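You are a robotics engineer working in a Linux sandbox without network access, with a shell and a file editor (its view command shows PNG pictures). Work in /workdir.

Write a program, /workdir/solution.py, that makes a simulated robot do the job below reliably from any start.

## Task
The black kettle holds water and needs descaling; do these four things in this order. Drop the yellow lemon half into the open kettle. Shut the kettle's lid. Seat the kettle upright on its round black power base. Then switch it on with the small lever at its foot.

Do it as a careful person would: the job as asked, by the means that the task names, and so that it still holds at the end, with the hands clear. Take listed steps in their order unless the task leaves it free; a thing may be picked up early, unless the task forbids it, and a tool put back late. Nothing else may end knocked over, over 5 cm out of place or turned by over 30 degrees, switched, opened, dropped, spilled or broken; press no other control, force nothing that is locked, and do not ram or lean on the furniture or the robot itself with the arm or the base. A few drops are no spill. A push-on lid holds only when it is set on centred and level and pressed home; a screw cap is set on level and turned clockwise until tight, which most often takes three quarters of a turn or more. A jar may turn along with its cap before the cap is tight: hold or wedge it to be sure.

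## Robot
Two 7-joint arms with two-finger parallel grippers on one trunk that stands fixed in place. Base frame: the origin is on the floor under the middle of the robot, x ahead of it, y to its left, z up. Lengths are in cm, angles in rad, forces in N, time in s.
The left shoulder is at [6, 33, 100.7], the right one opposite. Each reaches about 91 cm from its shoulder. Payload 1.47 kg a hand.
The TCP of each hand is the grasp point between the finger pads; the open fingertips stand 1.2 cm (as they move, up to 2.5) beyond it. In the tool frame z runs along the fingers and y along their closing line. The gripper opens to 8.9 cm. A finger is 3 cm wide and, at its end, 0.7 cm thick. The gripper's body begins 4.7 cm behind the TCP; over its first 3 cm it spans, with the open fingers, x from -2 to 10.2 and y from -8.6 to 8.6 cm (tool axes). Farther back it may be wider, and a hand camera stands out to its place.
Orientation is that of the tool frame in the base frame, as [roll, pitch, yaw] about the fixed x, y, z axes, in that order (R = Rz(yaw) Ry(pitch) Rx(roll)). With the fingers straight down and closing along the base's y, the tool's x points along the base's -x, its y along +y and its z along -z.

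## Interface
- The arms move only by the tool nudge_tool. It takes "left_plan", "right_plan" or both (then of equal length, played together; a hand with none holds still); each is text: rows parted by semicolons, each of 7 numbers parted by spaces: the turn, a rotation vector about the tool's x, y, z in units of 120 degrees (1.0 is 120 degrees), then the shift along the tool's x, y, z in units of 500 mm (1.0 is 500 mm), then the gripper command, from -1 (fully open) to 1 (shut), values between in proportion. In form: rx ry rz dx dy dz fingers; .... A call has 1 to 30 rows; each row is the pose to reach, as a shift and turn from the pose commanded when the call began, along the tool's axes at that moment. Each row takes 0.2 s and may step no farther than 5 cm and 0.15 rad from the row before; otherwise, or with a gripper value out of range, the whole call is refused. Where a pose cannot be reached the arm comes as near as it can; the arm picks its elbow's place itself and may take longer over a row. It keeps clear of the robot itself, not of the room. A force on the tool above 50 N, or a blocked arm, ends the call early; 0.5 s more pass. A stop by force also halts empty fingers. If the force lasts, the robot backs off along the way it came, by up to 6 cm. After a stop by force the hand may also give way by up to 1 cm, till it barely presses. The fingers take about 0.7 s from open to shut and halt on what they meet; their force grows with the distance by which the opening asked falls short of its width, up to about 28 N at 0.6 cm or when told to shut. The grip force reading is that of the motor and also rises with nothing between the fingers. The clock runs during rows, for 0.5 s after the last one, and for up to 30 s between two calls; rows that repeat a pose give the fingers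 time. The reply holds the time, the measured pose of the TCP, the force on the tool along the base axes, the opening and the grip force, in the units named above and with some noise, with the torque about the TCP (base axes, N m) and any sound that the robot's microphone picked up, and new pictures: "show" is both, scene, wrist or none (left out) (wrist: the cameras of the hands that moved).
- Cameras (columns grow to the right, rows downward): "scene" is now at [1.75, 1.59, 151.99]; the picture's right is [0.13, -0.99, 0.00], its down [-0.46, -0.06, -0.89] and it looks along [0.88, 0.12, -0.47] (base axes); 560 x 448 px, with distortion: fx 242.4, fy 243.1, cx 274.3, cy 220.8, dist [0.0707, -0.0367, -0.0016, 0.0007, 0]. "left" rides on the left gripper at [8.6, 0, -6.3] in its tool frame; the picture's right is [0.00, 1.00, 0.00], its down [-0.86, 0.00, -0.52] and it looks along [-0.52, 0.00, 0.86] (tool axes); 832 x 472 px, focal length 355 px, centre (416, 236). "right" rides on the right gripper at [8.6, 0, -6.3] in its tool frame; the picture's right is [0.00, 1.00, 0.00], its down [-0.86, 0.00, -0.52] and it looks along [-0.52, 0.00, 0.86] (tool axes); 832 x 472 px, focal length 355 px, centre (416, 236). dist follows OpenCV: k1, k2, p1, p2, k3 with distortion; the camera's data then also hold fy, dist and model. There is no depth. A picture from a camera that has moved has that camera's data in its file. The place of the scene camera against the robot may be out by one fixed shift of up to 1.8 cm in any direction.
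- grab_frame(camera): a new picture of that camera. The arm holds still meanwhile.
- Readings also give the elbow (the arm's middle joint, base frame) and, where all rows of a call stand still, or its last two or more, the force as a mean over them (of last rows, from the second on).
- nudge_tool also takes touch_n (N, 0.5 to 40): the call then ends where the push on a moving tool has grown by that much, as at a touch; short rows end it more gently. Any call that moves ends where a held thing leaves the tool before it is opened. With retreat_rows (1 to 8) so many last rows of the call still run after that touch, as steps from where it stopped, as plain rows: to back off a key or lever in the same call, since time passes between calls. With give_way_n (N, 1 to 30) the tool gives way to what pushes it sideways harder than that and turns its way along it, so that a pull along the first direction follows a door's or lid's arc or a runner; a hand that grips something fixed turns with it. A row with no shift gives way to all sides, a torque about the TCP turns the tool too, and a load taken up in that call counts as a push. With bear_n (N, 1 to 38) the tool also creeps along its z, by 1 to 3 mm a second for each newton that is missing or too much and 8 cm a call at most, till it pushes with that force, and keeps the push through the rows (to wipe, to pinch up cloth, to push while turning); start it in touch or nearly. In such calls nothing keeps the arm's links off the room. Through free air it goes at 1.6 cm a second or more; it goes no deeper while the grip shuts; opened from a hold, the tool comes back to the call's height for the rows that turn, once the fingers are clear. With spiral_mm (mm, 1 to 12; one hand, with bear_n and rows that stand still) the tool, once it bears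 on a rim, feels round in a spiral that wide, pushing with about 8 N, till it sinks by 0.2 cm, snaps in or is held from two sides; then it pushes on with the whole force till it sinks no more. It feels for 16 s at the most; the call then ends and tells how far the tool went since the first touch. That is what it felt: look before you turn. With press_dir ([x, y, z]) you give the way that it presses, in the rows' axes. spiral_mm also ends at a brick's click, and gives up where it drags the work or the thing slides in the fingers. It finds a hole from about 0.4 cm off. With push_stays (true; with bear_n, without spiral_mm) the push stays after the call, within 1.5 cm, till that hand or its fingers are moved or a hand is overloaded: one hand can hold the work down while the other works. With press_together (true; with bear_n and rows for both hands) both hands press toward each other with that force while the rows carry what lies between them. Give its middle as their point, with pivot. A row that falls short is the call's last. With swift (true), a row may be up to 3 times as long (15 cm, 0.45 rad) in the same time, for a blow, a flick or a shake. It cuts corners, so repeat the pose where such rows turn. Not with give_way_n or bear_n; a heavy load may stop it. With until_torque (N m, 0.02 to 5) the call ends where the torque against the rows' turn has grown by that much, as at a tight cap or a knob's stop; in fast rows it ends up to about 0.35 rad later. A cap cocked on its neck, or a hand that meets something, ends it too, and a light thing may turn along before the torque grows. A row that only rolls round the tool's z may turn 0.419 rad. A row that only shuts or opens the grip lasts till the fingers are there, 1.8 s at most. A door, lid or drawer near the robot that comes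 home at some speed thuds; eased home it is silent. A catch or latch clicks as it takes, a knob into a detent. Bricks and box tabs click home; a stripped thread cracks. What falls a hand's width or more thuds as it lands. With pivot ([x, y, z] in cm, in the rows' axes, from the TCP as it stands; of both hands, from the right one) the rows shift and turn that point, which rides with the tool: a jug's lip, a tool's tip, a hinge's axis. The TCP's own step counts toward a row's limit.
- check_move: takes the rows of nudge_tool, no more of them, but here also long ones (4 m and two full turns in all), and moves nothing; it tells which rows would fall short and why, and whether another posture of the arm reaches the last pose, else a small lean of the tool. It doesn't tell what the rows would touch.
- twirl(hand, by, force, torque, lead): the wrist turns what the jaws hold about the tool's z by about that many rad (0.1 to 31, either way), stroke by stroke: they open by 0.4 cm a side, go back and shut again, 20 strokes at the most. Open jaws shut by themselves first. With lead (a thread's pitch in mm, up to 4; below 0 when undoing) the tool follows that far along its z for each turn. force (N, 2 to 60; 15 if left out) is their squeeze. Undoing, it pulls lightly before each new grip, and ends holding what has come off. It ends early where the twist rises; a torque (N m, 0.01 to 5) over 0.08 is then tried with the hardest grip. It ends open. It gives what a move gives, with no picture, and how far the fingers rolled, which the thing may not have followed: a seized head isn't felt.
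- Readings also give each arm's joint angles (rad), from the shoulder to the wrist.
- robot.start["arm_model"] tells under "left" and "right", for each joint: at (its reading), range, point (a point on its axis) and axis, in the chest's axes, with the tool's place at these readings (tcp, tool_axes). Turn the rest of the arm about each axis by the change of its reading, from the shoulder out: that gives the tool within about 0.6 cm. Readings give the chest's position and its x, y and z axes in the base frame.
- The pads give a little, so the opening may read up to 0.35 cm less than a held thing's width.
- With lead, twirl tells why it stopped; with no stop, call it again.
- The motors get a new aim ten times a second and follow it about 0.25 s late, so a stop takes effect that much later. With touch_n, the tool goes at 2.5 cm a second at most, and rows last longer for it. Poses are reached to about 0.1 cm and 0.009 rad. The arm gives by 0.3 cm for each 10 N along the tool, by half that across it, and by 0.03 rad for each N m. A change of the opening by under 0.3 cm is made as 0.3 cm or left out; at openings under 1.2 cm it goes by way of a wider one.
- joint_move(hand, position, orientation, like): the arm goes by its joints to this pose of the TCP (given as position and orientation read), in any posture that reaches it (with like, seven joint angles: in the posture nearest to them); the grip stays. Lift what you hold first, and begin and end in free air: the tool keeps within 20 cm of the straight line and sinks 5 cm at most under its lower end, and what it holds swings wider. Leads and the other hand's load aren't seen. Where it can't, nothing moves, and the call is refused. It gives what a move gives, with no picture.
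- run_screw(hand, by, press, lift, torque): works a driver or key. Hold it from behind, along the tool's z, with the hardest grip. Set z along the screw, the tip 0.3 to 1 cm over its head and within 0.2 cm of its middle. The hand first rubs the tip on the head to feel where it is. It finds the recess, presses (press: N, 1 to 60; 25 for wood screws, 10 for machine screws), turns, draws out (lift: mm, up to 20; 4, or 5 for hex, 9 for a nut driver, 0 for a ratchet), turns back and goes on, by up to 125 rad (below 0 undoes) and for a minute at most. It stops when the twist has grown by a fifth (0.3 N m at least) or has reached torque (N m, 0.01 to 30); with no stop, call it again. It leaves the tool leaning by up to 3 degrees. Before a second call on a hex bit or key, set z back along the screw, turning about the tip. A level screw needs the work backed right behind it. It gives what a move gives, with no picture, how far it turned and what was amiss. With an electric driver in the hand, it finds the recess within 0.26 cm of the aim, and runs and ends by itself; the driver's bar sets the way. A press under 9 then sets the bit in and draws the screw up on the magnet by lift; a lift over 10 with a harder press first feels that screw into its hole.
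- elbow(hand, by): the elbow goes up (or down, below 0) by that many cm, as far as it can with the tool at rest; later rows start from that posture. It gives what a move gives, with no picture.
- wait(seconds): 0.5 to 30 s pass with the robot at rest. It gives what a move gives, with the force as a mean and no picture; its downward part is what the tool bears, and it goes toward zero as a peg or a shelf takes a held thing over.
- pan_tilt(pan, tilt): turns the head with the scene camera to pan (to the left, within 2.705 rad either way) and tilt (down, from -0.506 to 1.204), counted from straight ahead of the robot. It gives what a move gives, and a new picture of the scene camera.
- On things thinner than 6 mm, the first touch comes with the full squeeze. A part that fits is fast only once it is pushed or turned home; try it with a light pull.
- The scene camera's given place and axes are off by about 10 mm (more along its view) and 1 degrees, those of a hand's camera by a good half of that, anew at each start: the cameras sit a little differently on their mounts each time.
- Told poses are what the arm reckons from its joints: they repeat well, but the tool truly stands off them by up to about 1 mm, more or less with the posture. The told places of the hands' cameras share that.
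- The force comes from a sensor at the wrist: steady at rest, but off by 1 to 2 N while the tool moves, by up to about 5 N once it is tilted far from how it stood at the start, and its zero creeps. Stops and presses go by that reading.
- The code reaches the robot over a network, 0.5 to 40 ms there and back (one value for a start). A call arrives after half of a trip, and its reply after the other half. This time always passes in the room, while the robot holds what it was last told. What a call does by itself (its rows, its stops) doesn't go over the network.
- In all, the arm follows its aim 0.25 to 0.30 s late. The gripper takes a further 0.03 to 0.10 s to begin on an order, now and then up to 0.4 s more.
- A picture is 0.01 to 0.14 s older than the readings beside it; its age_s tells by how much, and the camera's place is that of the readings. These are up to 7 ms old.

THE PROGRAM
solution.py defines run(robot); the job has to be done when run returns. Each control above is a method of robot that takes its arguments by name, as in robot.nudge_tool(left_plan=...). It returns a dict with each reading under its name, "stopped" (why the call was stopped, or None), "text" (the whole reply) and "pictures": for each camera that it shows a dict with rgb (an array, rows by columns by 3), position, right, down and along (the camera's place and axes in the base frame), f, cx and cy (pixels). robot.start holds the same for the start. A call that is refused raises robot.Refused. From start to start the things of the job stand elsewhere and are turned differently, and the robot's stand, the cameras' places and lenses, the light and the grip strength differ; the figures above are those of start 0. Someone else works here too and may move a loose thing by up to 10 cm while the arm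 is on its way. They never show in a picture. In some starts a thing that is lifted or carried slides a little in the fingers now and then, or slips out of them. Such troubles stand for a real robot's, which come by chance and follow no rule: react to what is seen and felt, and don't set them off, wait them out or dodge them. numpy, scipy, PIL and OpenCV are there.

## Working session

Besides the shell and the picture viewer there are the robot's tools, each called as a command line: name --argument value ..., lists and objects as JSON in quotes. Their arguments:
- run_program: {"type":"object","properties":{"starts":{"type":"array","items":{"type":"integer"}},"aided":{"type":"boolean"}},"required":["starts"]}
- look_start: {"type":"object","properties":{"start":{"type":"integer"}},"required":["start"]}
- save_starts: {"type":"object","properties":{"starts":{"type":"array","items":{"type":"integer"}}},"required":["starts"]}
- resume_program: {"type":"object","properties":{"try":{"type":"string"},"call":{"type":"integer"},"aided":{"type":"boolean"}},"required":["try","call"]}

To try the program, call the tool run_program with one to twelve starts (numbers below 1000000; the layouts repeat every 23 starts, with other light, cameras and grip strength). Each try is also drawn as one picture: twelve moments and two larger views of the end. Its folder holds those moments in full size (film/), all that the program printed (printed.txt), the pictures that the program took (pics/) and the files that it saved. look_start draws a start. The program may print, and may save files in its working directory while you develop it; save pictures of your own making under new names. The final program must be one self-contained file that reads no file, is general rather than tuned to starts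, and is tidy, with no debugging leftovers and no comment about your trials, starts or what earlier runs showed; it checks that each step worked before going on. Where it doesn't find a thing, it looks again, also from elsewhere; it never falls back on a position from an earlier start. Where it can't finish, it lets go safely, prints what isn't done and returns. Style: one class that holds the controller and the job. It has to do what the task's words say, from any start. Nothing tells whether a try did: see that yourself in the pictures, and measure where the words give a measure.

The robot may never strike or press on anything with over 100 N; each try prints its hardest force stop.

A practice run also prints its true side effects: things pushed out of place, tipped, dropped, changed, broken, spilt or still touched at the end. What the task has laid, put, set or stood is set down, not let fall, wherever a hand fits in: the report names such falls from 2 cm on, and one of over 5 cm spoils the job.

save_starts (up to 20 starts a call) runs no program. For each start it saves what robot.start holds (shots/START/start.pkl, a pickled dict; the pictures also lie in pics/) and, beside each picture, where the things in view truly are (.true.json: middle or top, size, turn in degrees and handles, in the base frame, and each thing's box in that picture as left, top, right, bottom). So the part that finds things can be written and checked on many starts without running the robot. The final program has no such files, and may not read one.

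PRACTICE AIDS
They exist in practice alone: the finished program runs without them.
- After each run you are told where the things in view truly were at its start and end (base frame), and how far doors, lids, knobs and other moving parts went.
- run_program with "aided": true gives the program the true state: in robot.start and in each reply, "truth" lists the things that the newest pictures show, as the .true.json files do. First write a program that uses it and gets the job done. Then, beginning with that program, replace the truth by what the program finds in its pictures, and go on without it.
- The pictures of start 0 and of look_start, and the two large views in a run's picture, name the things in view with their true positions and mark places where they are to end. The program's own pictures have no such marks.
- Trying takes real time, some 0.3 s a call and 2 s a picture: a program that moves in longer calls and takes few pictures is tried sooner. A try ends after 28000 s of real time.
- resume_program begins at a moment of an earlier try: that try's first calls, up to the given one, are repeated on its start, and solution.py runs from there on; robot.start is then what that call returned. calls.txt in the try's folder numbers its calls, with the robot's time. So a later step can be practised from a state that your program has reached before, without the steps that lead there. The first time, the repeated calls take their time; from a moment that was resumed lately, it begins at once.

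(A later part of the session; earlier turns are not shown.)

View /workdir/runs/015_start1/film.png

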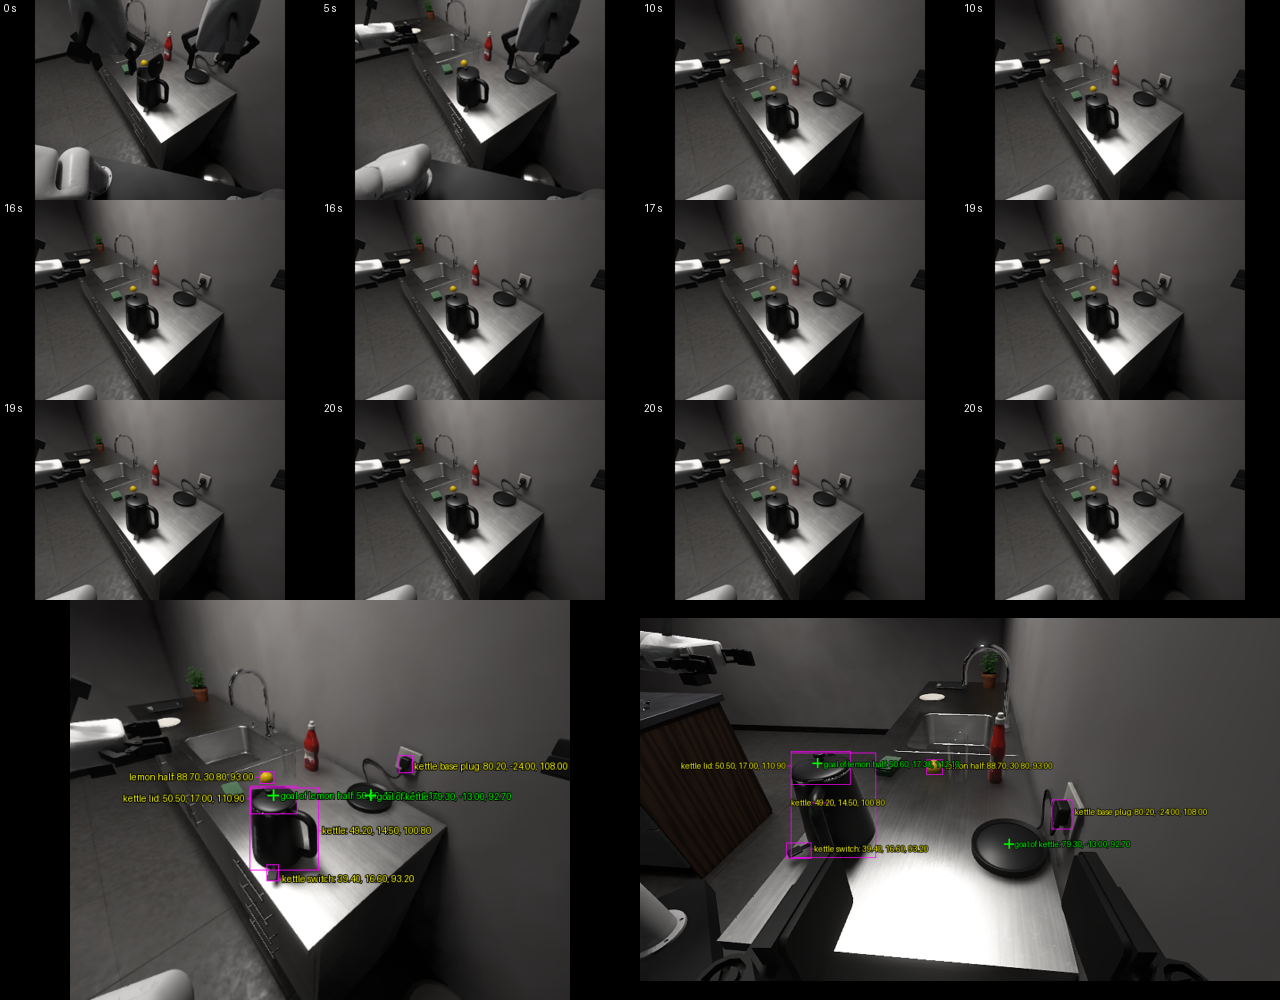

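```bash
cd /workdir && wc -l src/* && cat src/a_head.py src/b_arm.py src/c_things.py
```

```text
  103 src/a_head.py
  136 src/b_arm.py
   59 src/c_things.py
  111 src/d_see.py
  165 src/dd_routes.py
  110 src/e0_job_core.py
  238 src/e_job_see.py
  131 src/f_job_plan.py
  219 src/g_job_steps.py
 1272 total
"""Descale a kettle: lemon in, lid shut, kettle on its base, lever down.

Lengths are in cm and angles in rad. The pose of a thing is (x, y, z, yaw, tilt about x, tilt
about y). A kettle's own x axis runs from the middle of its foot toward its handle. The counter's
own frame lies at its front right corner, x toward the wall and y toward the sink.
"""
import math
from collections import namedtuple
from functools import partial
from itertools import product

import cv2
import numpy as np
from scipy import ndimage
from scipy.linalg import block_diag
from scipy.spatial.transform import Rotation

HANDS = ("left", "right")
OTHER = {"left": "right", "right": "left"}
UP = np.array([0.0, 0.0, 1.0])


def unit(v):
    v = np.asarray(v, float)
    return v / (np.linalg.norm(v, axis=-1, keepdims=True) + 1e-12)


def wrap(angle):
    return (angle + np.pi) % (2 * np.pi) - np.pi


def bearing(v):
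    return np.arctan2(v[..., 1], v[..., 0])


def _turn(angle, i, j):
    angle = np.asarray(angle, float)
    m = np.zeros(angle.shape + (3, 3))
    m[..., i, i] = m[..., j, j] = np.cos(angle)
    m[..., j, i] = np.sin(angle)
    m[..., i, j] = -m[..., j, i]
    m[..., 3 - i - j, 3 - i - j] = 1.0
    return m


def rot_y(angle):
    return _turn(angle, 2, 0)


def rot_z(angle):
    return _turn(angle, 0, 1)


def rot(vector):
    return Rotation.from_rotvec(vector).as_matrix()


def rotvec(matrix):
    return Rotation.from_matrix(matrix).as_rotvec()


def axes_of(pose):
    return rot([pose[4], pose[5], 0.0]) @ rot_z(pose[3])


def frames_of(scene):
    return {name: (pose[:3], axes_of(pose)) for name, pose in scene.items()}


def placed(pose, points):
    """Points of a thing's own frame, in the base frame."""
    return np.asarray(points, float) @ axes_of(pose).T + pose[:3]


def pose_of(origin, axes):
    """The pose of a thing that stands about upright."""
    tilt = np.cross(UP, axes[:, 2])
    tilt *= math.acos(min(axes[2, 2], 1.0)) / (np.linalg.norm(tilt) + 1e-12)
    return np.r_[origin, bearing((rot(-tilt) @ axes)[:, 0]), tilt[:2]]


def aim(azimuth, pitch, roll=0.0):
    """Tool axes with the fingers along the azimuth, pitched down; camera on top at roll 0."""
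    level = np.array([[0.0, 0.0, 1.0], [0.0, -1.0, 0.0], [1.0, 0.0, 0.0]])
    return rot_z(azimuth) @ rot_y(pitch) @ level @ rot_z(roll)


def lathe(profile, centre=(0.0, 0.0), count=48):
    """Points of a body of revolution, from (radius, height) pairs."""
    a = np.linspace(0, 2 * np.pi, count, endpoint=False)
    return np.vstack([np.c_[centre[0] + r * np.cos(a), centre[1] + r * np.sin(a), np.full(count, z)]
                      for r, z in profile])


def ball(centre, radii):
    profile = [(math.cos(a), math.sin(a)) for a in np.linspace(-1.4, 1.4, 9)]
    return lathe(profile, count=16) * radii + centre


def box(xs, ys, zs):
    return np.array([(x, y, z) for x in xs for y in ys for z in zs], float)


# The arms: two mirrored chains of joints that turn about z, y, z, y, z, y, z.
SHOULDER = {"left": np.array([6.0, 33.0, 100.7]), "right": np.array([6.0, -33.0, 100.7])}
SIGNS = {"left": np.array([-1.0, 1, -1, 1, -1, 1, -1]), "right": np.ones(7)}
UPPER_ARM = np.array([5.25, 0.0, 29.3])
FOREARM = np.array([-7.75, 0.0, 34.25])
WRIST_TO_TCP = np.array([-7.6, 0.0, 24.68])
FLANGE = np.diag([-1.0, -1.0, 1.0])
LOWEST = np.array([-3.054, -2.024, -3.054, -0.052, -3.054, -1.658, -3.054])
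HIGHEST = np.array([3.054, 2.059, 3.054, 3.159, 3.054, 3.106, 3.054])
ELBOW_STRAIGHT = 0.4
REST = np.array([-0.51, -0.58, -0.21, 2.24, 1.39, 1.53, -1.66])
# Places to look from: the posture of both arms and the pan of the head.
VANTAGES = ((REST, 0.1), (np.array([-0.02, -0.45, 0.14, 1.73, 0.58, 0.95, -0.58]), 0.0),
            (np.array([-0.49, -0.6, 0.01, 2.03, 0.71, 1.01, -1.01]), 0.3), (REST, -0.1))
OPEN = 8.9
GIVE_PER_TORQUE = 0.03

# Balls that fill the right arm: the joint that carries each, its place from that joint, its radius.
ARM_BALLS = np.array([
    (2, -5, 0, -8, 5.8), (2, 0, 0, 0, 5.8),
    (3, 0, -8.5, 0, 5.8), (3, -4, -8.5, 6, 5.5), (3, -7.75, -8, 12, 5.8), (3, -7.75, 0, 12.5, 5.6),
    (4, 0, 0, -15, 5), (4, 0, -4, -9, 5), (4, 0, -6.5, -4, 4.5), (4, 0, -6, 0, 4.8),
    (5, 0, 0.5, 0, 5.2), (5, -6.5, 0, -0.5, 5), (5, -7.6, 0, 5.5, 4.5)])


def chain(hand, joints):
    """Origin and axes of each of the seven joints; the last pair is the tool's pose."""
    joints = np.asarray(joints) * SIGNS[hand]
    axes = [rot_z(joints[..., 0])]
    for k in range(1, 7):
        axes.append(axes[-1] @ (rot_y if k % 2 else rot_z)(joints[..., k]))
    axes[6] = axes[6] @ FLANGE
    elbow = SHOULDER[hand] + axes[2] @ UPPER_ARM
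    wrist = elbow + axes[3] @ FOREARM
    shoulder = np.broadcast_to(SHOULDER[hand], elbow.shape)
    origins = [shoulder, shoulder, elbow, elbow, wrist, wrist, wrist + axes[5] @ WRIST_TO_TCP]
    return np.stack(origins, -2), np.stack(axes, -3)


def postures(hand, point, axes):
    """Joint angles that reach a tool pose, for a sweep of the last joint."""
    last = np.linspace(-2.95, 2.95, 61)
    sixth = axes @ FLANGE @ rot_z(-last)
    wrist = point - sixth @ WRIST_TO_TCP - SHOULDER[hand]
    upper, fore = np.linalg.norm(UPPER_ARM), np.linalg.norm(FOREARM)
    bend = ((wrist ** 2).sum(1) - upper ** 2 - fore ** 2) / (2 * upper * fore)
    elbow = np.arccos(np.clip(bend, -1, 1)) + ELBOW_STRAIGHT
    fourth, line = rot_y(elbow), unit(wrist)
    own_line = unit(UPPER_ARM + fourth @ FOREARM)
    own_hinge = np.broadcast_to([0.0, 1.0, 0.0], line.shape)
    own = np.stack([own_line, own_hinge, np.cross(own_line, own_hinge)], 1)
    # The arm swivels about the shoulder-wrist line until the fifth and sixth axes are square.
    along = (sixth[:, :, 1] * line).sum(1)
    across = sixth[:, :, 1] - along[:, None] * line
    fifth = (own @ fourth[:, :, 2:])[..., 0]
    swivel = -fifth[:, 0] * along / (fifth[:, 2] * np.linalg.norm(across, axis=1) + 1e-9)
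    possible = (np.abs(bend) < 1) & (np.abs(swivel) < 1)
    found = []
    for angle in np.arccos(np.clip(swivel, -1, 1)) * [[1], [-1]]:
        normal = (np.cos(angle)[:, None] * unit(across)
                  + np.sin(angle)[:, None] * np.cross(line, unit(across)))
        third = np.stack([line, np.cross(normal, line), normal], 2) @ own
        rest = (third @ fourth).transpose(0, 2, 1) @ sixth
        for s in (1, -1):
            found.append(np.c_[
                np.arctan2(s * third[:, 1, 2], s * third[:, 0, 2]),
                s * np.arccos(np.clip(third[:, 2, 2], -1, 1)),
                np.arctan2(s * third[:, 2, 1], -s * third[:, 2, 0]), elbow,
                np.arctan2(-rest[:, 0, 1], rest[:, 1, 1]),
                np.arctan2(-rest[:, 2, 0], rest[:, 2, 2]), last][possible])
    found = np.vstack(found) * SIGNS[hand]
    return found[((found > LOWEST) & (found < HIGHEST)).all(1)]


def track(hand, joints, point, axes):
    """The least joint motion that takes the tool to a near pose, and by how much it misses."""
    for _ in range(3):
        origins, frames = chain(hand, joints)
        hinges = np.stack([frames[:, k, :, 1 if k % 2 else 2] for k in range(7)], 1)
        hinges = hinges * SIGNS[hand][:, None]
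        slope = np.concatenate([np.cross(hinges, origins[:, 6:] - origins) / 30, hinges], 2)
        miss = np.c_[(point - origins[:, 6]) / 30, np.cross(frames[:, 6], axes, axis=1).sum(2) / 2]
        square = slope.transpose(0, 2, 1) @ slope + 1e-4 * np.eye(6)
        joints = joints + (slope @ np.linalg.solve(square, miss[..., None]))[..., 0]
    return joints, 30 * np.linalg.norm(miss, axis=1)


def stretch(hand, points, axes):
    """How near to its shoulder the wrist can be with the tool at this pose."""
    offset = points - WRIST_TO_TCP[2] * axes[..., 2] - SHOULDER[hand]
    along = (offset * axes[..., 2]).sum(-1)
    across = np.linalg.norm(offset - along[..., None] * axes[..., 2], axis=-1)
    return np.hypot(along, across + WRIST_TO_TCP[0])


def fingertip(gap):
    """How far the fingertips stand beyond the TCP."""
    return 2.5 - 1.3 * (gap / OPEN) ** 2.5


def hand_balls(points, axes, gap):
    """Balls (x, y, z, radius) that fill the hand; the first ten are its fingers."""
    gap = np.asarray(gap, float)
    tip, half = fingertip(gap), gap / 2
    rows = [(x, side * (half + out), tip - back, radius) for side in (1, -1)
            for x, out, back, radius in ((0.8, 0.35, 0.7, 0.75), (-0.8, 0.35, 0.7, 0.75),
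                                         (0, 0.5, 2.6, 1.5), (0, 1.3, 5.2, 1.7), (0, 2.6, 8, 1.7))]
    rows += [(0, side * y, z, radius) for side in (1, -1)
             for y, z, radius in ((2.6, -7.8, 3.0), (2.2, -11.5, 3.7))]
    rows += [(0, 0, -15.5, 4.5), (9.1, 0, -8, 2.4), (5.5, 0, -10.5, 1.6)]
    local = np.stack([np.stack(np.broadcast_arrays(*row, gap)[:4], -1) for row in rows], -2)
    centres = points[..., None, :] + local[..., :3] @ np.swapaxes(axes, -1, -2)
    return np.concatenate([centres, np.broadcast_to(local[..., 3:], centres[..., :1].shape)], -1)


def arm_balls(hand, joints, gap):
    """Balls that fill an arm and then its hand."""
    origins, axes = chain(hand, joints)
    joint = ARM_BALLS[:, 0].astype(int)
    local = ARM_BALLS[:, 1:4] * [1, SIGNS[hand][0], 1]
    centres = origins[..., joint, :] + (axes[..., joint, :, :] @ local[..., None])[..., 0]
    arm = np.concatenate([centres, np.broadcast_to(ARM_BALLS[:, 4:], centres[..., :1].shape)], -1)
    return np.concatenate([arm, hand_balls(origins[..., 6, :], axes[..., 6, :, :], gap)], -2)


def clear_of(balls, posts):
    """Each ball's distance to the nearest upright cylinder (x, y, radius, bottom, top)."""
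    x, y, z, radius = np.moveaxis(balls, -1, 0).astype(np.float32)
    least = np.full(x.shape, 99.0, np.float32)
    for px, py, width, bottom, top in np.asarray(posts, np.float32):
        side = np.sqrt((x - px) ** 2 + (y - py) ** 2) - width
        over = np.maximum(z - top, bottom - z)
        least = np.minimum(least, np.sqrt(np.maximum(side, 0) ** 2 + np.maximum(over, 0) ** 2))
    return least - radius


# The things, each as convex parts in its own frame.
COUNTER_TOP = 91.0
ON_COUNTER = np.array([0, 0, COUNTER_TOP, 0, 0, 0])
COUNTER_DEPTH = 62.0
SINK_BEGINS = 76.0
HINGE = np.array([6.25, 0.0, 19.9])
LID_OPEN = math.radians(82)
HANDLE_LINE = [(6.5, 17.9), (9.9, 17.9), (11.5, 17.25), (12.17, 15.65), (12.6, 6.9), (11.95, 5.3),
               (10.35, 4.35), (7.5, 3.6)]
LEVER_ANGLE = math.radians(-60)
LEVER = rot_z(LEVER_ANGLE) @ [11.3, 0.0, 2.6]
SEAT_HEIGHT = 1.65


def kettle_parts(lid_angle):
    joints = [ball((x, 0, z), 1.06) for x, z in HANDLE_LINE]
    lid = lathe([(5.6, -0.6), (5.8, 0.05), (4.05, 0.65)], centre=(-6.15, 0))
    lid[:, 0] = np.maximum(lid[:, 0], -10.0)
    knob = ball((-7.4, 0, 2.2), (1.2, 1.2, 0.6))
    return [lathe([(7.6, 0), (7.85, 0.6), (7.75, 2), (6.95, 10), (5.85, 19.3)]),
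            np.vstack([box([-7.9], [-0.5, 0.5], [19.5]), box([-5.5], [-2.5, 2.5], [19.3]),
                       [-6.5, 0, 16.7]]),
            box([9.7, 12.55], [-1.23, 1.23], [2.1, 2.35]) @ rot_z(LEVER_ANGLE).T,
            *(np.vstack(pair) for pair in zip(joints, joints[1:])),
            *(part @ rot_y(lid_angle).T + HINGE for part in (lid, knob))]


KETTLE_PARTS = {"open": kettle_parts(LID_OPEN), "shut": kettle_parts(0.0)}
PARTS = {"base": [lathe([(8.85, 0), (8.95, 1.2), (8.87, 2.3)])],
         "lemon": [lathe([(2.65, 0), (2.7, 1.2), (2.27, 2.4), (1.5, 3.4), (0.3, 4.35)], count=24)],
         "counter": [box([0, COUNTER_DEPTH], [0, 100], [0])]}
COLOUR = {"kettle": "black", "base": "black", "counter": "black", "lemon": "yellow",
          "sponge": "green", "bottle": "red"}
# Radius at the foot, radius at the top and height of each thing's bulk.
BULK = {"kettle": (7.8, 5.9, 19.3), "base": (8.9, 8.9, 2.3), "lemon": (2.8, 2.0, 3.4),
        "sponge": (4.2, 4.2, 3.2), "bottle": (2.8, 2.6, 18.0)}

# How much of a thing's outline has to lie on edges for it to count as seen.
SEEN = {"kettle": 0.6, "base": 0.55, "lemon": 0.35, "counter": 0.3}

# What to keep clear of, as upright cylinders (x, y, radius, bottom, top) in the owner's frame.
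FITTINGS = {"sponge": (11.8, 63, 6, 0, 3.5), "glass": (37, 60, 4, 0, 15.5),
            "bottle": (50, 60, 5, 0, 26), "plug": (61, 19.8, 2.7, 11, 19.5),
            "tap": (47, 100, 14, 0, 38), "wall": (COUNTER_DEPTH + 3000, 30, 3000, -91, 200)}
KETTLE_POSTS = [(0, 0, 7.8, 0, 5), (0, 0, 7.3, 0, 11), (0, 0, 6.7, 0, 15), (0, 0, 6.1, 0, 19.6),
                (-6.3, 0, 1.7, 17, 19.6), (7.8, 0, 1.2, 2.5, 19), (10, 0, 1.2, 3, 19),
                (12.4, 0, 1.2, 4.5, 18), (LEVER[0], LEVER[1], 1.6, 1, 2.6)]
LID_POSTS = {"shut": [(0, 0, 5.8, 19, 20.6), (-1.2, 0, 1.3, 19, 22.8)],
             "open": [(5.2, y, 1.0, 19.6, 29.8) for y in np.linspace(-5, 5, 8)]
             + [(7.0, 0, 1.1, 26.2, 28.8)]}
POSTS = {"counter": list(FITTINGS.values()), "base": [(0, 0, 9.0, 0, 2.3)],
         "lemon": [(0, 0, 2.8, 0, 4.3)]}
TRUNK = [(-3, 0, 13, 0, 160), (6, 33, 8, 0, 110), (6, -33, 8, 0, 110)]
# Balls (x, y, z, radius) that fill a kettle that is carried.
KETTLE_BALLS = np.vstack([np.c_[lathe([(6.9, 1.0)], count=12), np.ones(12)],
                          [(0, 0, 8, 6.5), (0, 0, 15, 5.8), (12.3, 0, 7, 1.4), (12.3, 0, 16, 1.4),
                           (LEVER[0], LEVER[1], 2.6, 1.5), (5.5, 0, 25, 3)]])
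```

```bash
cd /workdir && cat src/d_see.py src/dd_routes.py
```

```text
# The cameras sit a little off their told poses; these offsets are estimated along with the things.
CAMERAS = ("scene", "left", "right")
MOUNT_TRUST = np.diag(np.r_[[0.9, 0.9, 1.2] + [0.01] * 3, ([0.35, 0.35, 0.6] + [0.007] * 3) * 2] ** -2)
# How far a pose may stray from its guess in a fit.
STANDING = (4, 4, 0.03, 0.3, 0.001, 0.001)
ADRIFT = (4, 4, 2, 0.3, 0.1, 0.1)


def prepared(picture):
    """A picture with one channel for each colour; a thing is higher in its own than around it."""
    red, green, blue = cv2.split(cv2.GaussianBlur(picture["rgb"].astype(np.float32), (0, 0), 0.9))
    total = red + green + blue + 45
    view = dict(picture, axes=np.c_[picture["right"], picture["down"], picture["along"]])
    view["black"] = -np.log(total)
    view["yellow"] = 3 * np.maximum(np.minimum(red, green) - blue - np.abs(red - green) / 2, 0) / total
    view["green"] = 5 * np.maximum(green - np.maximum(red, blue), 0) / total
    view["red"] = 2 * np.maximum(red - 1.3 * np.maximum(green, blue), 0) / total
    return view


def project(view, mount, points):
    """Pixels of base-frame points, for a camera that is off its told pose by mount."""
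    seen = ((points - view["position"]) @ view["axes"] - mount[:3]) @ rot(mount[3:])
    depth = np.maximum(seen[..., 2], 1.0)
    x, y = seen[..., 0] / depth, seen[..., 1] / depth
    if "dist" in view:
        k1, k2, p1, p2, k3 = view["dist"][:5]
        r = np.minimum(x * x + y * y, 2.2)
        radial = 1 + r * (k1 + r * (k2 + r * k3))
        x, y = (x * radial + 2 * p1 * x * y + p2 * (r + 2 * x * x),
                y * radial + 2 * p2 * x * y + p1 * (r + 2 * y * y))
    return np.stack([view["cx"] + view["f"] * x, view["cy"] + view.get("fy", view["f"]) * y], -1)


def sample(image, pixels, outside=0.0):
    return ndimage.map_coordinates(image, [pixels[..., 1], pixels[..., 0]], order=1, cval=outside)


def paint(mask, pixels, value=1.0):
    hull = cv2.convexHull(np.round(np.clip(pixels, -5000, 5000)).astype(np.int32))
    cv2.fillConvexPoly(mask, hull, value)


def pixels_per_cm(view, point):
    return view["f"] / max((point - view["position"]) @ view["axes"][:, 2], 5.0)


def outline(view, mount, pose, parts, hidden):
    """Visible points on the outline of convex parts, in their own frame, with outward normals."""
    covered = hidden.copy()
    spacing = np.clip(0.6 * pixels_per_cm(view, pose[:3]), 3.0, 5.0)
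    points, pixels, normals = [], [], []
    for part in parts:
        flat = np.clip(project(view, mount, placed(pose, part)), -5000, 5000)
        paint(covered, flat)
        ring = cv2.convexHull(flat.astype(np.float32), returnPoints=False)[:, 0]
        ring = np.r_[ring, ring[0]]
        sides = np.diff(flat[ring], axis=0)
        ends = np.cumsum(np.linalg.norm(sides, axis=1) + 1e-9)
        places = np.arange(0, ends[-1], spacing)
        side = np.searchsorted(ends, places)
        share = ((ends[side] - places) / (np.linalg.norm(sides[side], axis=1) + 1e-9))[:, None]
        points.append(part[ring[side]] * share + part[ring[side + 1]] * (1 - share))
        pixels.append(flat[ring[side]] * share + flat[ring[side + 1]] * (1 - share))
        normals.append(unit(sides[side, ::-1] * [1, -1]))
    points, pixels, normals = np.vstack(points), np.vstack(pixels), np.vstack(normals)
    visible = (sample(covered, pixels + 2.5 * normals, 1.0) + sample(hidden, pixels, 1.0)) == 0
    return points[visible], normals[visible]


def edge(image, pixels, normals):
    """How steeply the image falls along the normals, where it does not change across them."""
    across = normals[..., ::-1] * [1, -1]
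    fall = sample(image, pixels - normals) - sample(image, pixels + normals)
    skew = sample(image, pixels - across) - sample(image, pixels + across)
    fall = fall * fall ** 2 / (fall ** 2 + 4 * skew ** 2 + 1e-9)
    return np.maximum(fall, -0.5 * fall)


def sureness(fall):
    return fall ** 2 / (fall ** 2 + 0.07 ** 2)


def nearest_edges(image, pixels, normals, reach):
    """Offset along each normal to its best edge within reach (pixels), and how sure that is."""
    steps = np.linspace(-reach, reach, int(4 * reach) + 1)
    fall = edge(image, pixels[:, None] + steps[:, None] * normals[:, None], normals[:, None])
    middle = fall[:, 1:-1]
    peaks = (middle >= fall[:, :-2]) & (middle >= fall[:, 2:])
    score = peaks * np.sqrt(middle) * np.exp(-(steps[1:-1] / reach) ** 2)
    best = score.argmax(1) + 1
    before, peak, after = (fall[np.arange(len(best)), best + k] for k in (-1, 0, 1))
    nudge = np.clip((after - before) / (4 * peak - 2 * before - 2 * after + 1e-9), -0.5, 0.5)
    return steps[best] + nudge * (steps[1] - steps[0]), sureness(peak) * (score.max(1) > 0)


def best_shift(image, pixels, normals, reach):
    """The shift in the picture, within reach (pixels), that lays most of an outline on edges."""
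    thin = slice(None, None, 1 + len(pixels) // 90)
    steps = np.linspace(-reach, reach, 2 * min(int(reach / 1.4) + 1, 16) + 1)
    shifts = np.stack(np.meshgrid(steps, steps), -1).reshape(-1, 1, 2)
    score = sureness(edge(image, pixels[thin] + shifts, normals[thin])).mean(1)
    score *= 1 - 0.15 * (shifts[:, 0] ** 2).sum(1) / reach ** 2
    return shifts[score.argmax(), 0], score.max()


def slopes(function, values, step=1e-3):
    here = function(values)
    return np.stack([(function(values + d) - here) / step for d in step * np.eye(len(values))], -1)


# A route is a row of tool poses for one piece of the job: a gate that is clear of everything, an
# entry close to the thing, the pose in touch with it, and what follows. Its free choices come from
# draws between 0 and 1, so that many variants can be built and rated at once.
Stop = namedtuple("Stop", "point axes gap touch", defaults=[False])
Route = namedtuple("Route", "thing stops cost goal", defaults=[None])
Plan = namedtuple("Plan", "cost hand builder draw joints")
Hold = namedtuple("Hold", "hand offset axes")
CHOICES = 8
FORBIDDEN = 100.0
LEMON_WIDTH = 5.3
LEMON_GRIP = 4.8
CARRY_HEIGHT = 4.2
SLIDE_HEIGHT = 1.1
YAWS = np.linspace(-np.pi, np.pi, 24, endpoint=False)


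def spread(draws, *ranges):
    return [low + (high - low) * draws[:, k] for k, (low, high) in enumerate(ranges)]


def vectors(x, y, z):
    return np.stack(np.broadcast_arrays(x, y, z), -1)


def shortfall(value, least, plenty):
    """A cost that is 0 with plenty and 1 at the least, and forbids anything less."""
    share = np.maximum(plenty - value, 0) / (plenty - least)
    return np.where(share > 1, FORBIDDEN + 3 * share, share ** 2)


def inside_counter(scene, points):
    """How far points lie inside the edges of the free counter top."""
    x, y, _ = np.moveaxis((points - scene["counter"][:3]) @ axes_of(scene["counter"]), -1, 0)
    return np.minimum(np.minimum(x, y), SINK_BEGINS - y)


def take_route(scene, hand, draws):
    """Takes the lemon by its sides and raises it."""
    lemon = scene["lemon"][:3]
    swing, pitch, rise, back, short = spread(draws, (-1.7, 1.7), (0.2, 1.5), (8, 20), (0, 16), (0, 1.2))
    azimuth = bearing(lemon - SHOULDER[hand]) + swing
    axes = aim(azimuth, pitch)
    ahead = rot_z(azimuth)[..., 0]
    height = 0.35 + 1.5 * np.cos(pitch) + 2.15 * np.sin(pitch)
    grasp = lemon + height[:, None] * UP - (short * np.cos(pitch))[:, None] * ahead
    raised = grasp + rise[:, None] * UP - back[:, None] * ahead
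    stops = [Stop(grasp - 13 * axes[..., 2] + 6 * UP, axes, OPEN),
             Stop(grasp - 7 * axes[..., 2], axes, OPEN), Stop(grasp, axes, OPEN, True),
             Stop(raised, axes, LEMON_WIDTH)]
    off_counter = np.maximum(5 - inside_counter(scene, raised), 0)
    return Route("lemon", stops, (pitch - 0.9) ** 2 + short + 0.2 * off_counter)


def drop_route(scene, hand, draws):
    """Holds the lemon just over the kettle's mouth."""
    swing, pitch, back, extra = spread(draws, (-2.0, 2.0), (0.1, 1.5), (0, 8), (-4, 10))
    extra = np.maximum(extra, 0)
    axes = aim(bearing(scene["kettle"][:3] - SHOULDER[hand]) + swing, pitch)
    drop = placed(scene["kettle"], vectors(-0.8, 0, 21.6 + 2.0 * np.sin(pitch) + 0.5 * np.cos(pitch)))
    stops = [Stop(drop + 14 * UP - back[:, None] * axes[..., 2], axes, LEMON_WIDTH),
             Stop(drop + (6 + 0.6 * extra[:, None]) * UP, axes, 7.5), Stop(drop + extra[:, None] * UP, axes, 7.5)]
    return Route("kettle", stops, (pitch - 0.85) ** 2 + 0.5 * extra)


def lid_route(scene, hand, draws):
    """Tips the lid over with the shut fingers, from behind."""
    kettle = scene["kettle"]
    swing, pitch, side = spread(draws, (-1.8, 1.8), (0.15, 1.4), (-3.8, 3.8))
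    axes = aim(bearing(kettle[:3] - SHOULDER[hand]) + swing, pitch)
    behind, ahead = (placed(kettle, vectors(x, side, 27.6)) - 1.8 * axes[..., 2] for x in (11.0, 2.0))
    stops = [Stop(behind - 5 * axes[..., 2] + 8 * UP, axes, 0.0), Stop(behind, axes, 0.0),
             Stop(ahead, axes, 0.0, True), Stop(ahead + 8 * UP, axes, 0.0)]
    # The fingers should point at the lid's back or along it, not reach over its edge.
    over = np.maximum(axes[..., 2] @ axes_of(kettle)[:, 0], 0)
    return Route("kettle", stops, 0.1 * side ** 2 + 4 * over ** 2)


def lever_route(scene, hand, draws):
    """Presses the lever with the lowest corner of the shut fingers."""
    kettle = scene["kettle"]
    swing, pitch = spread(draws, (-1.7, 1.7), (0.35, 1.3))
    lever = placed(kettle, LEVER)
    axes = aim(bearing(lever - SHOULDER[hand]) + swing, pitch)
    touch = lever - 2.5 * axes[..., 2] + 1.4 * axes[..., 0]
    outward = rot_z(kettle[3] + LEVER_ANGLE)[:, 0]
    stops = [Stop(touch - 9 * axes[..., 2] + 5 * UP + 3 * outward, axes, 0.0),
             Stop(touch + 2.5 * UP, axes, 0.0), Stop(touch - 0.6 * UP, axes, 0.0, True)]
    return Route("kettle", stops, (pitch - 0.7) ** 2)


def handle_hold(side, share, _):
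    """The handle lies aslant between the fingers, which jams it against the kettle's weight."""
    axes = aim(side * np.pi / 2, 0.05 + 0.35 * share, side * 0.6)
    return [12.45, 0, 12] + 0.6 * axes[..., 2], axes, 7.4


def rim_hold(side, share, place):
    """The rim of the open kettle is pinched, to slide it over the counter."""
    angle = np.sign(place) * (1.1 + np.abs(place))
    axes = aim(angle + side * np.pi / 2, 0.7 + 0.85 * share)
    return rot_z(angle) @ [5.75, 0, 18.6], axes, 3.5


def kettle_stops(scene, draws, hold, height, goal, yaw):
    """Takes the kettle, moves it to the goal, sets it down at this yaw and backs out."""
    side, share, place = spread(draws, (-1, 1), (0, 1), (-1, 1))
    point, axes, gap = hold(np.where(side < 0, -1, 1), share, place)
    kettle = scene["kettle"]

    def stop(origin, frame, back=0.0, touch=False):
        tool = frame @ axes
        return Stop(origin + (frame @ point[..., None])[..., 0] - back * tool[..., 2], tool, gap, touch)

    now, then = axes_of(kettle), rot_z(yaw)
    level = max(COUNTER_TOP + height, kettle[2] + SLIDE_HEIGHT)
    return [stop(kettle[:3] + 7 * UP, now, 12), stop(kettle[:3], now, 7),
            stop(kettle[:3], now, touch=True), stop(np.r_[kettle[:2], level], rot_z(kettle[3]), touch=True),
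            stop(vectors(goal[..., 0], goal[..., 1], level), then, touch=True),
            stop(goal, then, touch=True), stop(goal, then, 7), stop(goal + 7 * UP, then, 12)]


def seat_route(lever_costs, scene, hand, draws):
    """Carries the kettle onto its base, turned so that the lever can be reached."""
    turn = spread(draws[:, 3:], (-2.6, 2.6))[0]
    yaw = scene["kettle"][3] + turn
    goal = np.tile(scene["base"][:3] + SEAT_HEIGHT * UP, (len(draws), 1))
    cost = np.interp(yaw, YAWS, lever_costs, period=2 * np.pi) + 0.2 * np.abs(turn)
    return Route("kettle", kettle_stops(scene, draws, handle_hold, CARRY_HEIGHT, goal, yaw), cost, (goal, yaw))


def shift_route(hold, scene, hand, draws):
    """Moves the kettle on the counter to where both hands reach it and its handle is handy."""
    turn, x, y = spread(draws[:, 3:], (-2.6, 2.6), (-22, 10), (-20, 20))
    yaw = scene["kettle"][3] + turn
    goal = vectors(scene["kettle"][0] + x, scene["kettle"][1] + y, COUNTER_TOP)
    cost = (awkwardness(scene, goal, yaw) + 0.04 * np.hypot(x, y)
            + 2 * shortfall(inside_counter(scene, goal), 7.5, 10)
            + 2 * shortfall(np.linalg.norm(goal - scene["base"][:3], axis=1), 19, 23))
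    cost = cost + 3 * (hold is rim_hold)
    return Route("kettle", kettle_stops(scene, draws, hold, SLIDE_HEIGHT, goal, yaw), cost, (goal, yaw))


def awkwardness(scene, place, yaw):
    """How badly a kettle stands for the hand that is nearest to the base."""
    carrier, other = sorted(SHOULDER.values(), key=lambda at: np.linalg.norm(scene["base"][:3] - at))
    near, far = (np.linalg.norm(place - at, axis=-1) for at in (carrier, other))
    return (5 * np.abs(wrap(yaw - bearing(carrier - place) - 1.0))
            + 0.3 * np.maximum(np.abs(near - 62) - 6, 0) + 0.3 * np.maximum(far - 76, 0))


def steps_of(stops):
    """Tool poses, gaps and touch marks in small steps along stops, and the step of each stop."""
    steps, marks = [stops[0]], [0]
    for a, b in zip(stops, stops[1:]):
        turn = rotvec(np.swapaxes(a.axes, 1, 2) @ b.axes)
        length = np.linalg.norm(b.point - a.point, axis=1) / 5 + np.linalg.norm(turn, axis=1) / 0.3
        count = int(np.clip(length.max(), 1, 14)) + 1
        for share in np.arange(1, count + 1) / count:
            steps.append(Stop(a.point + share * (b.point - a.point), a.axes @ rot(share * turn), b.gap,
                              b.touch or a.touch and share < 1))
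        marks.append(len(steps) - 1)
    points, axes, gaps, touch = zip(*steps)
    return np.stack(points, 1), np.stack(axes, 1), np.array(gaps), np.array(touch), marks
```

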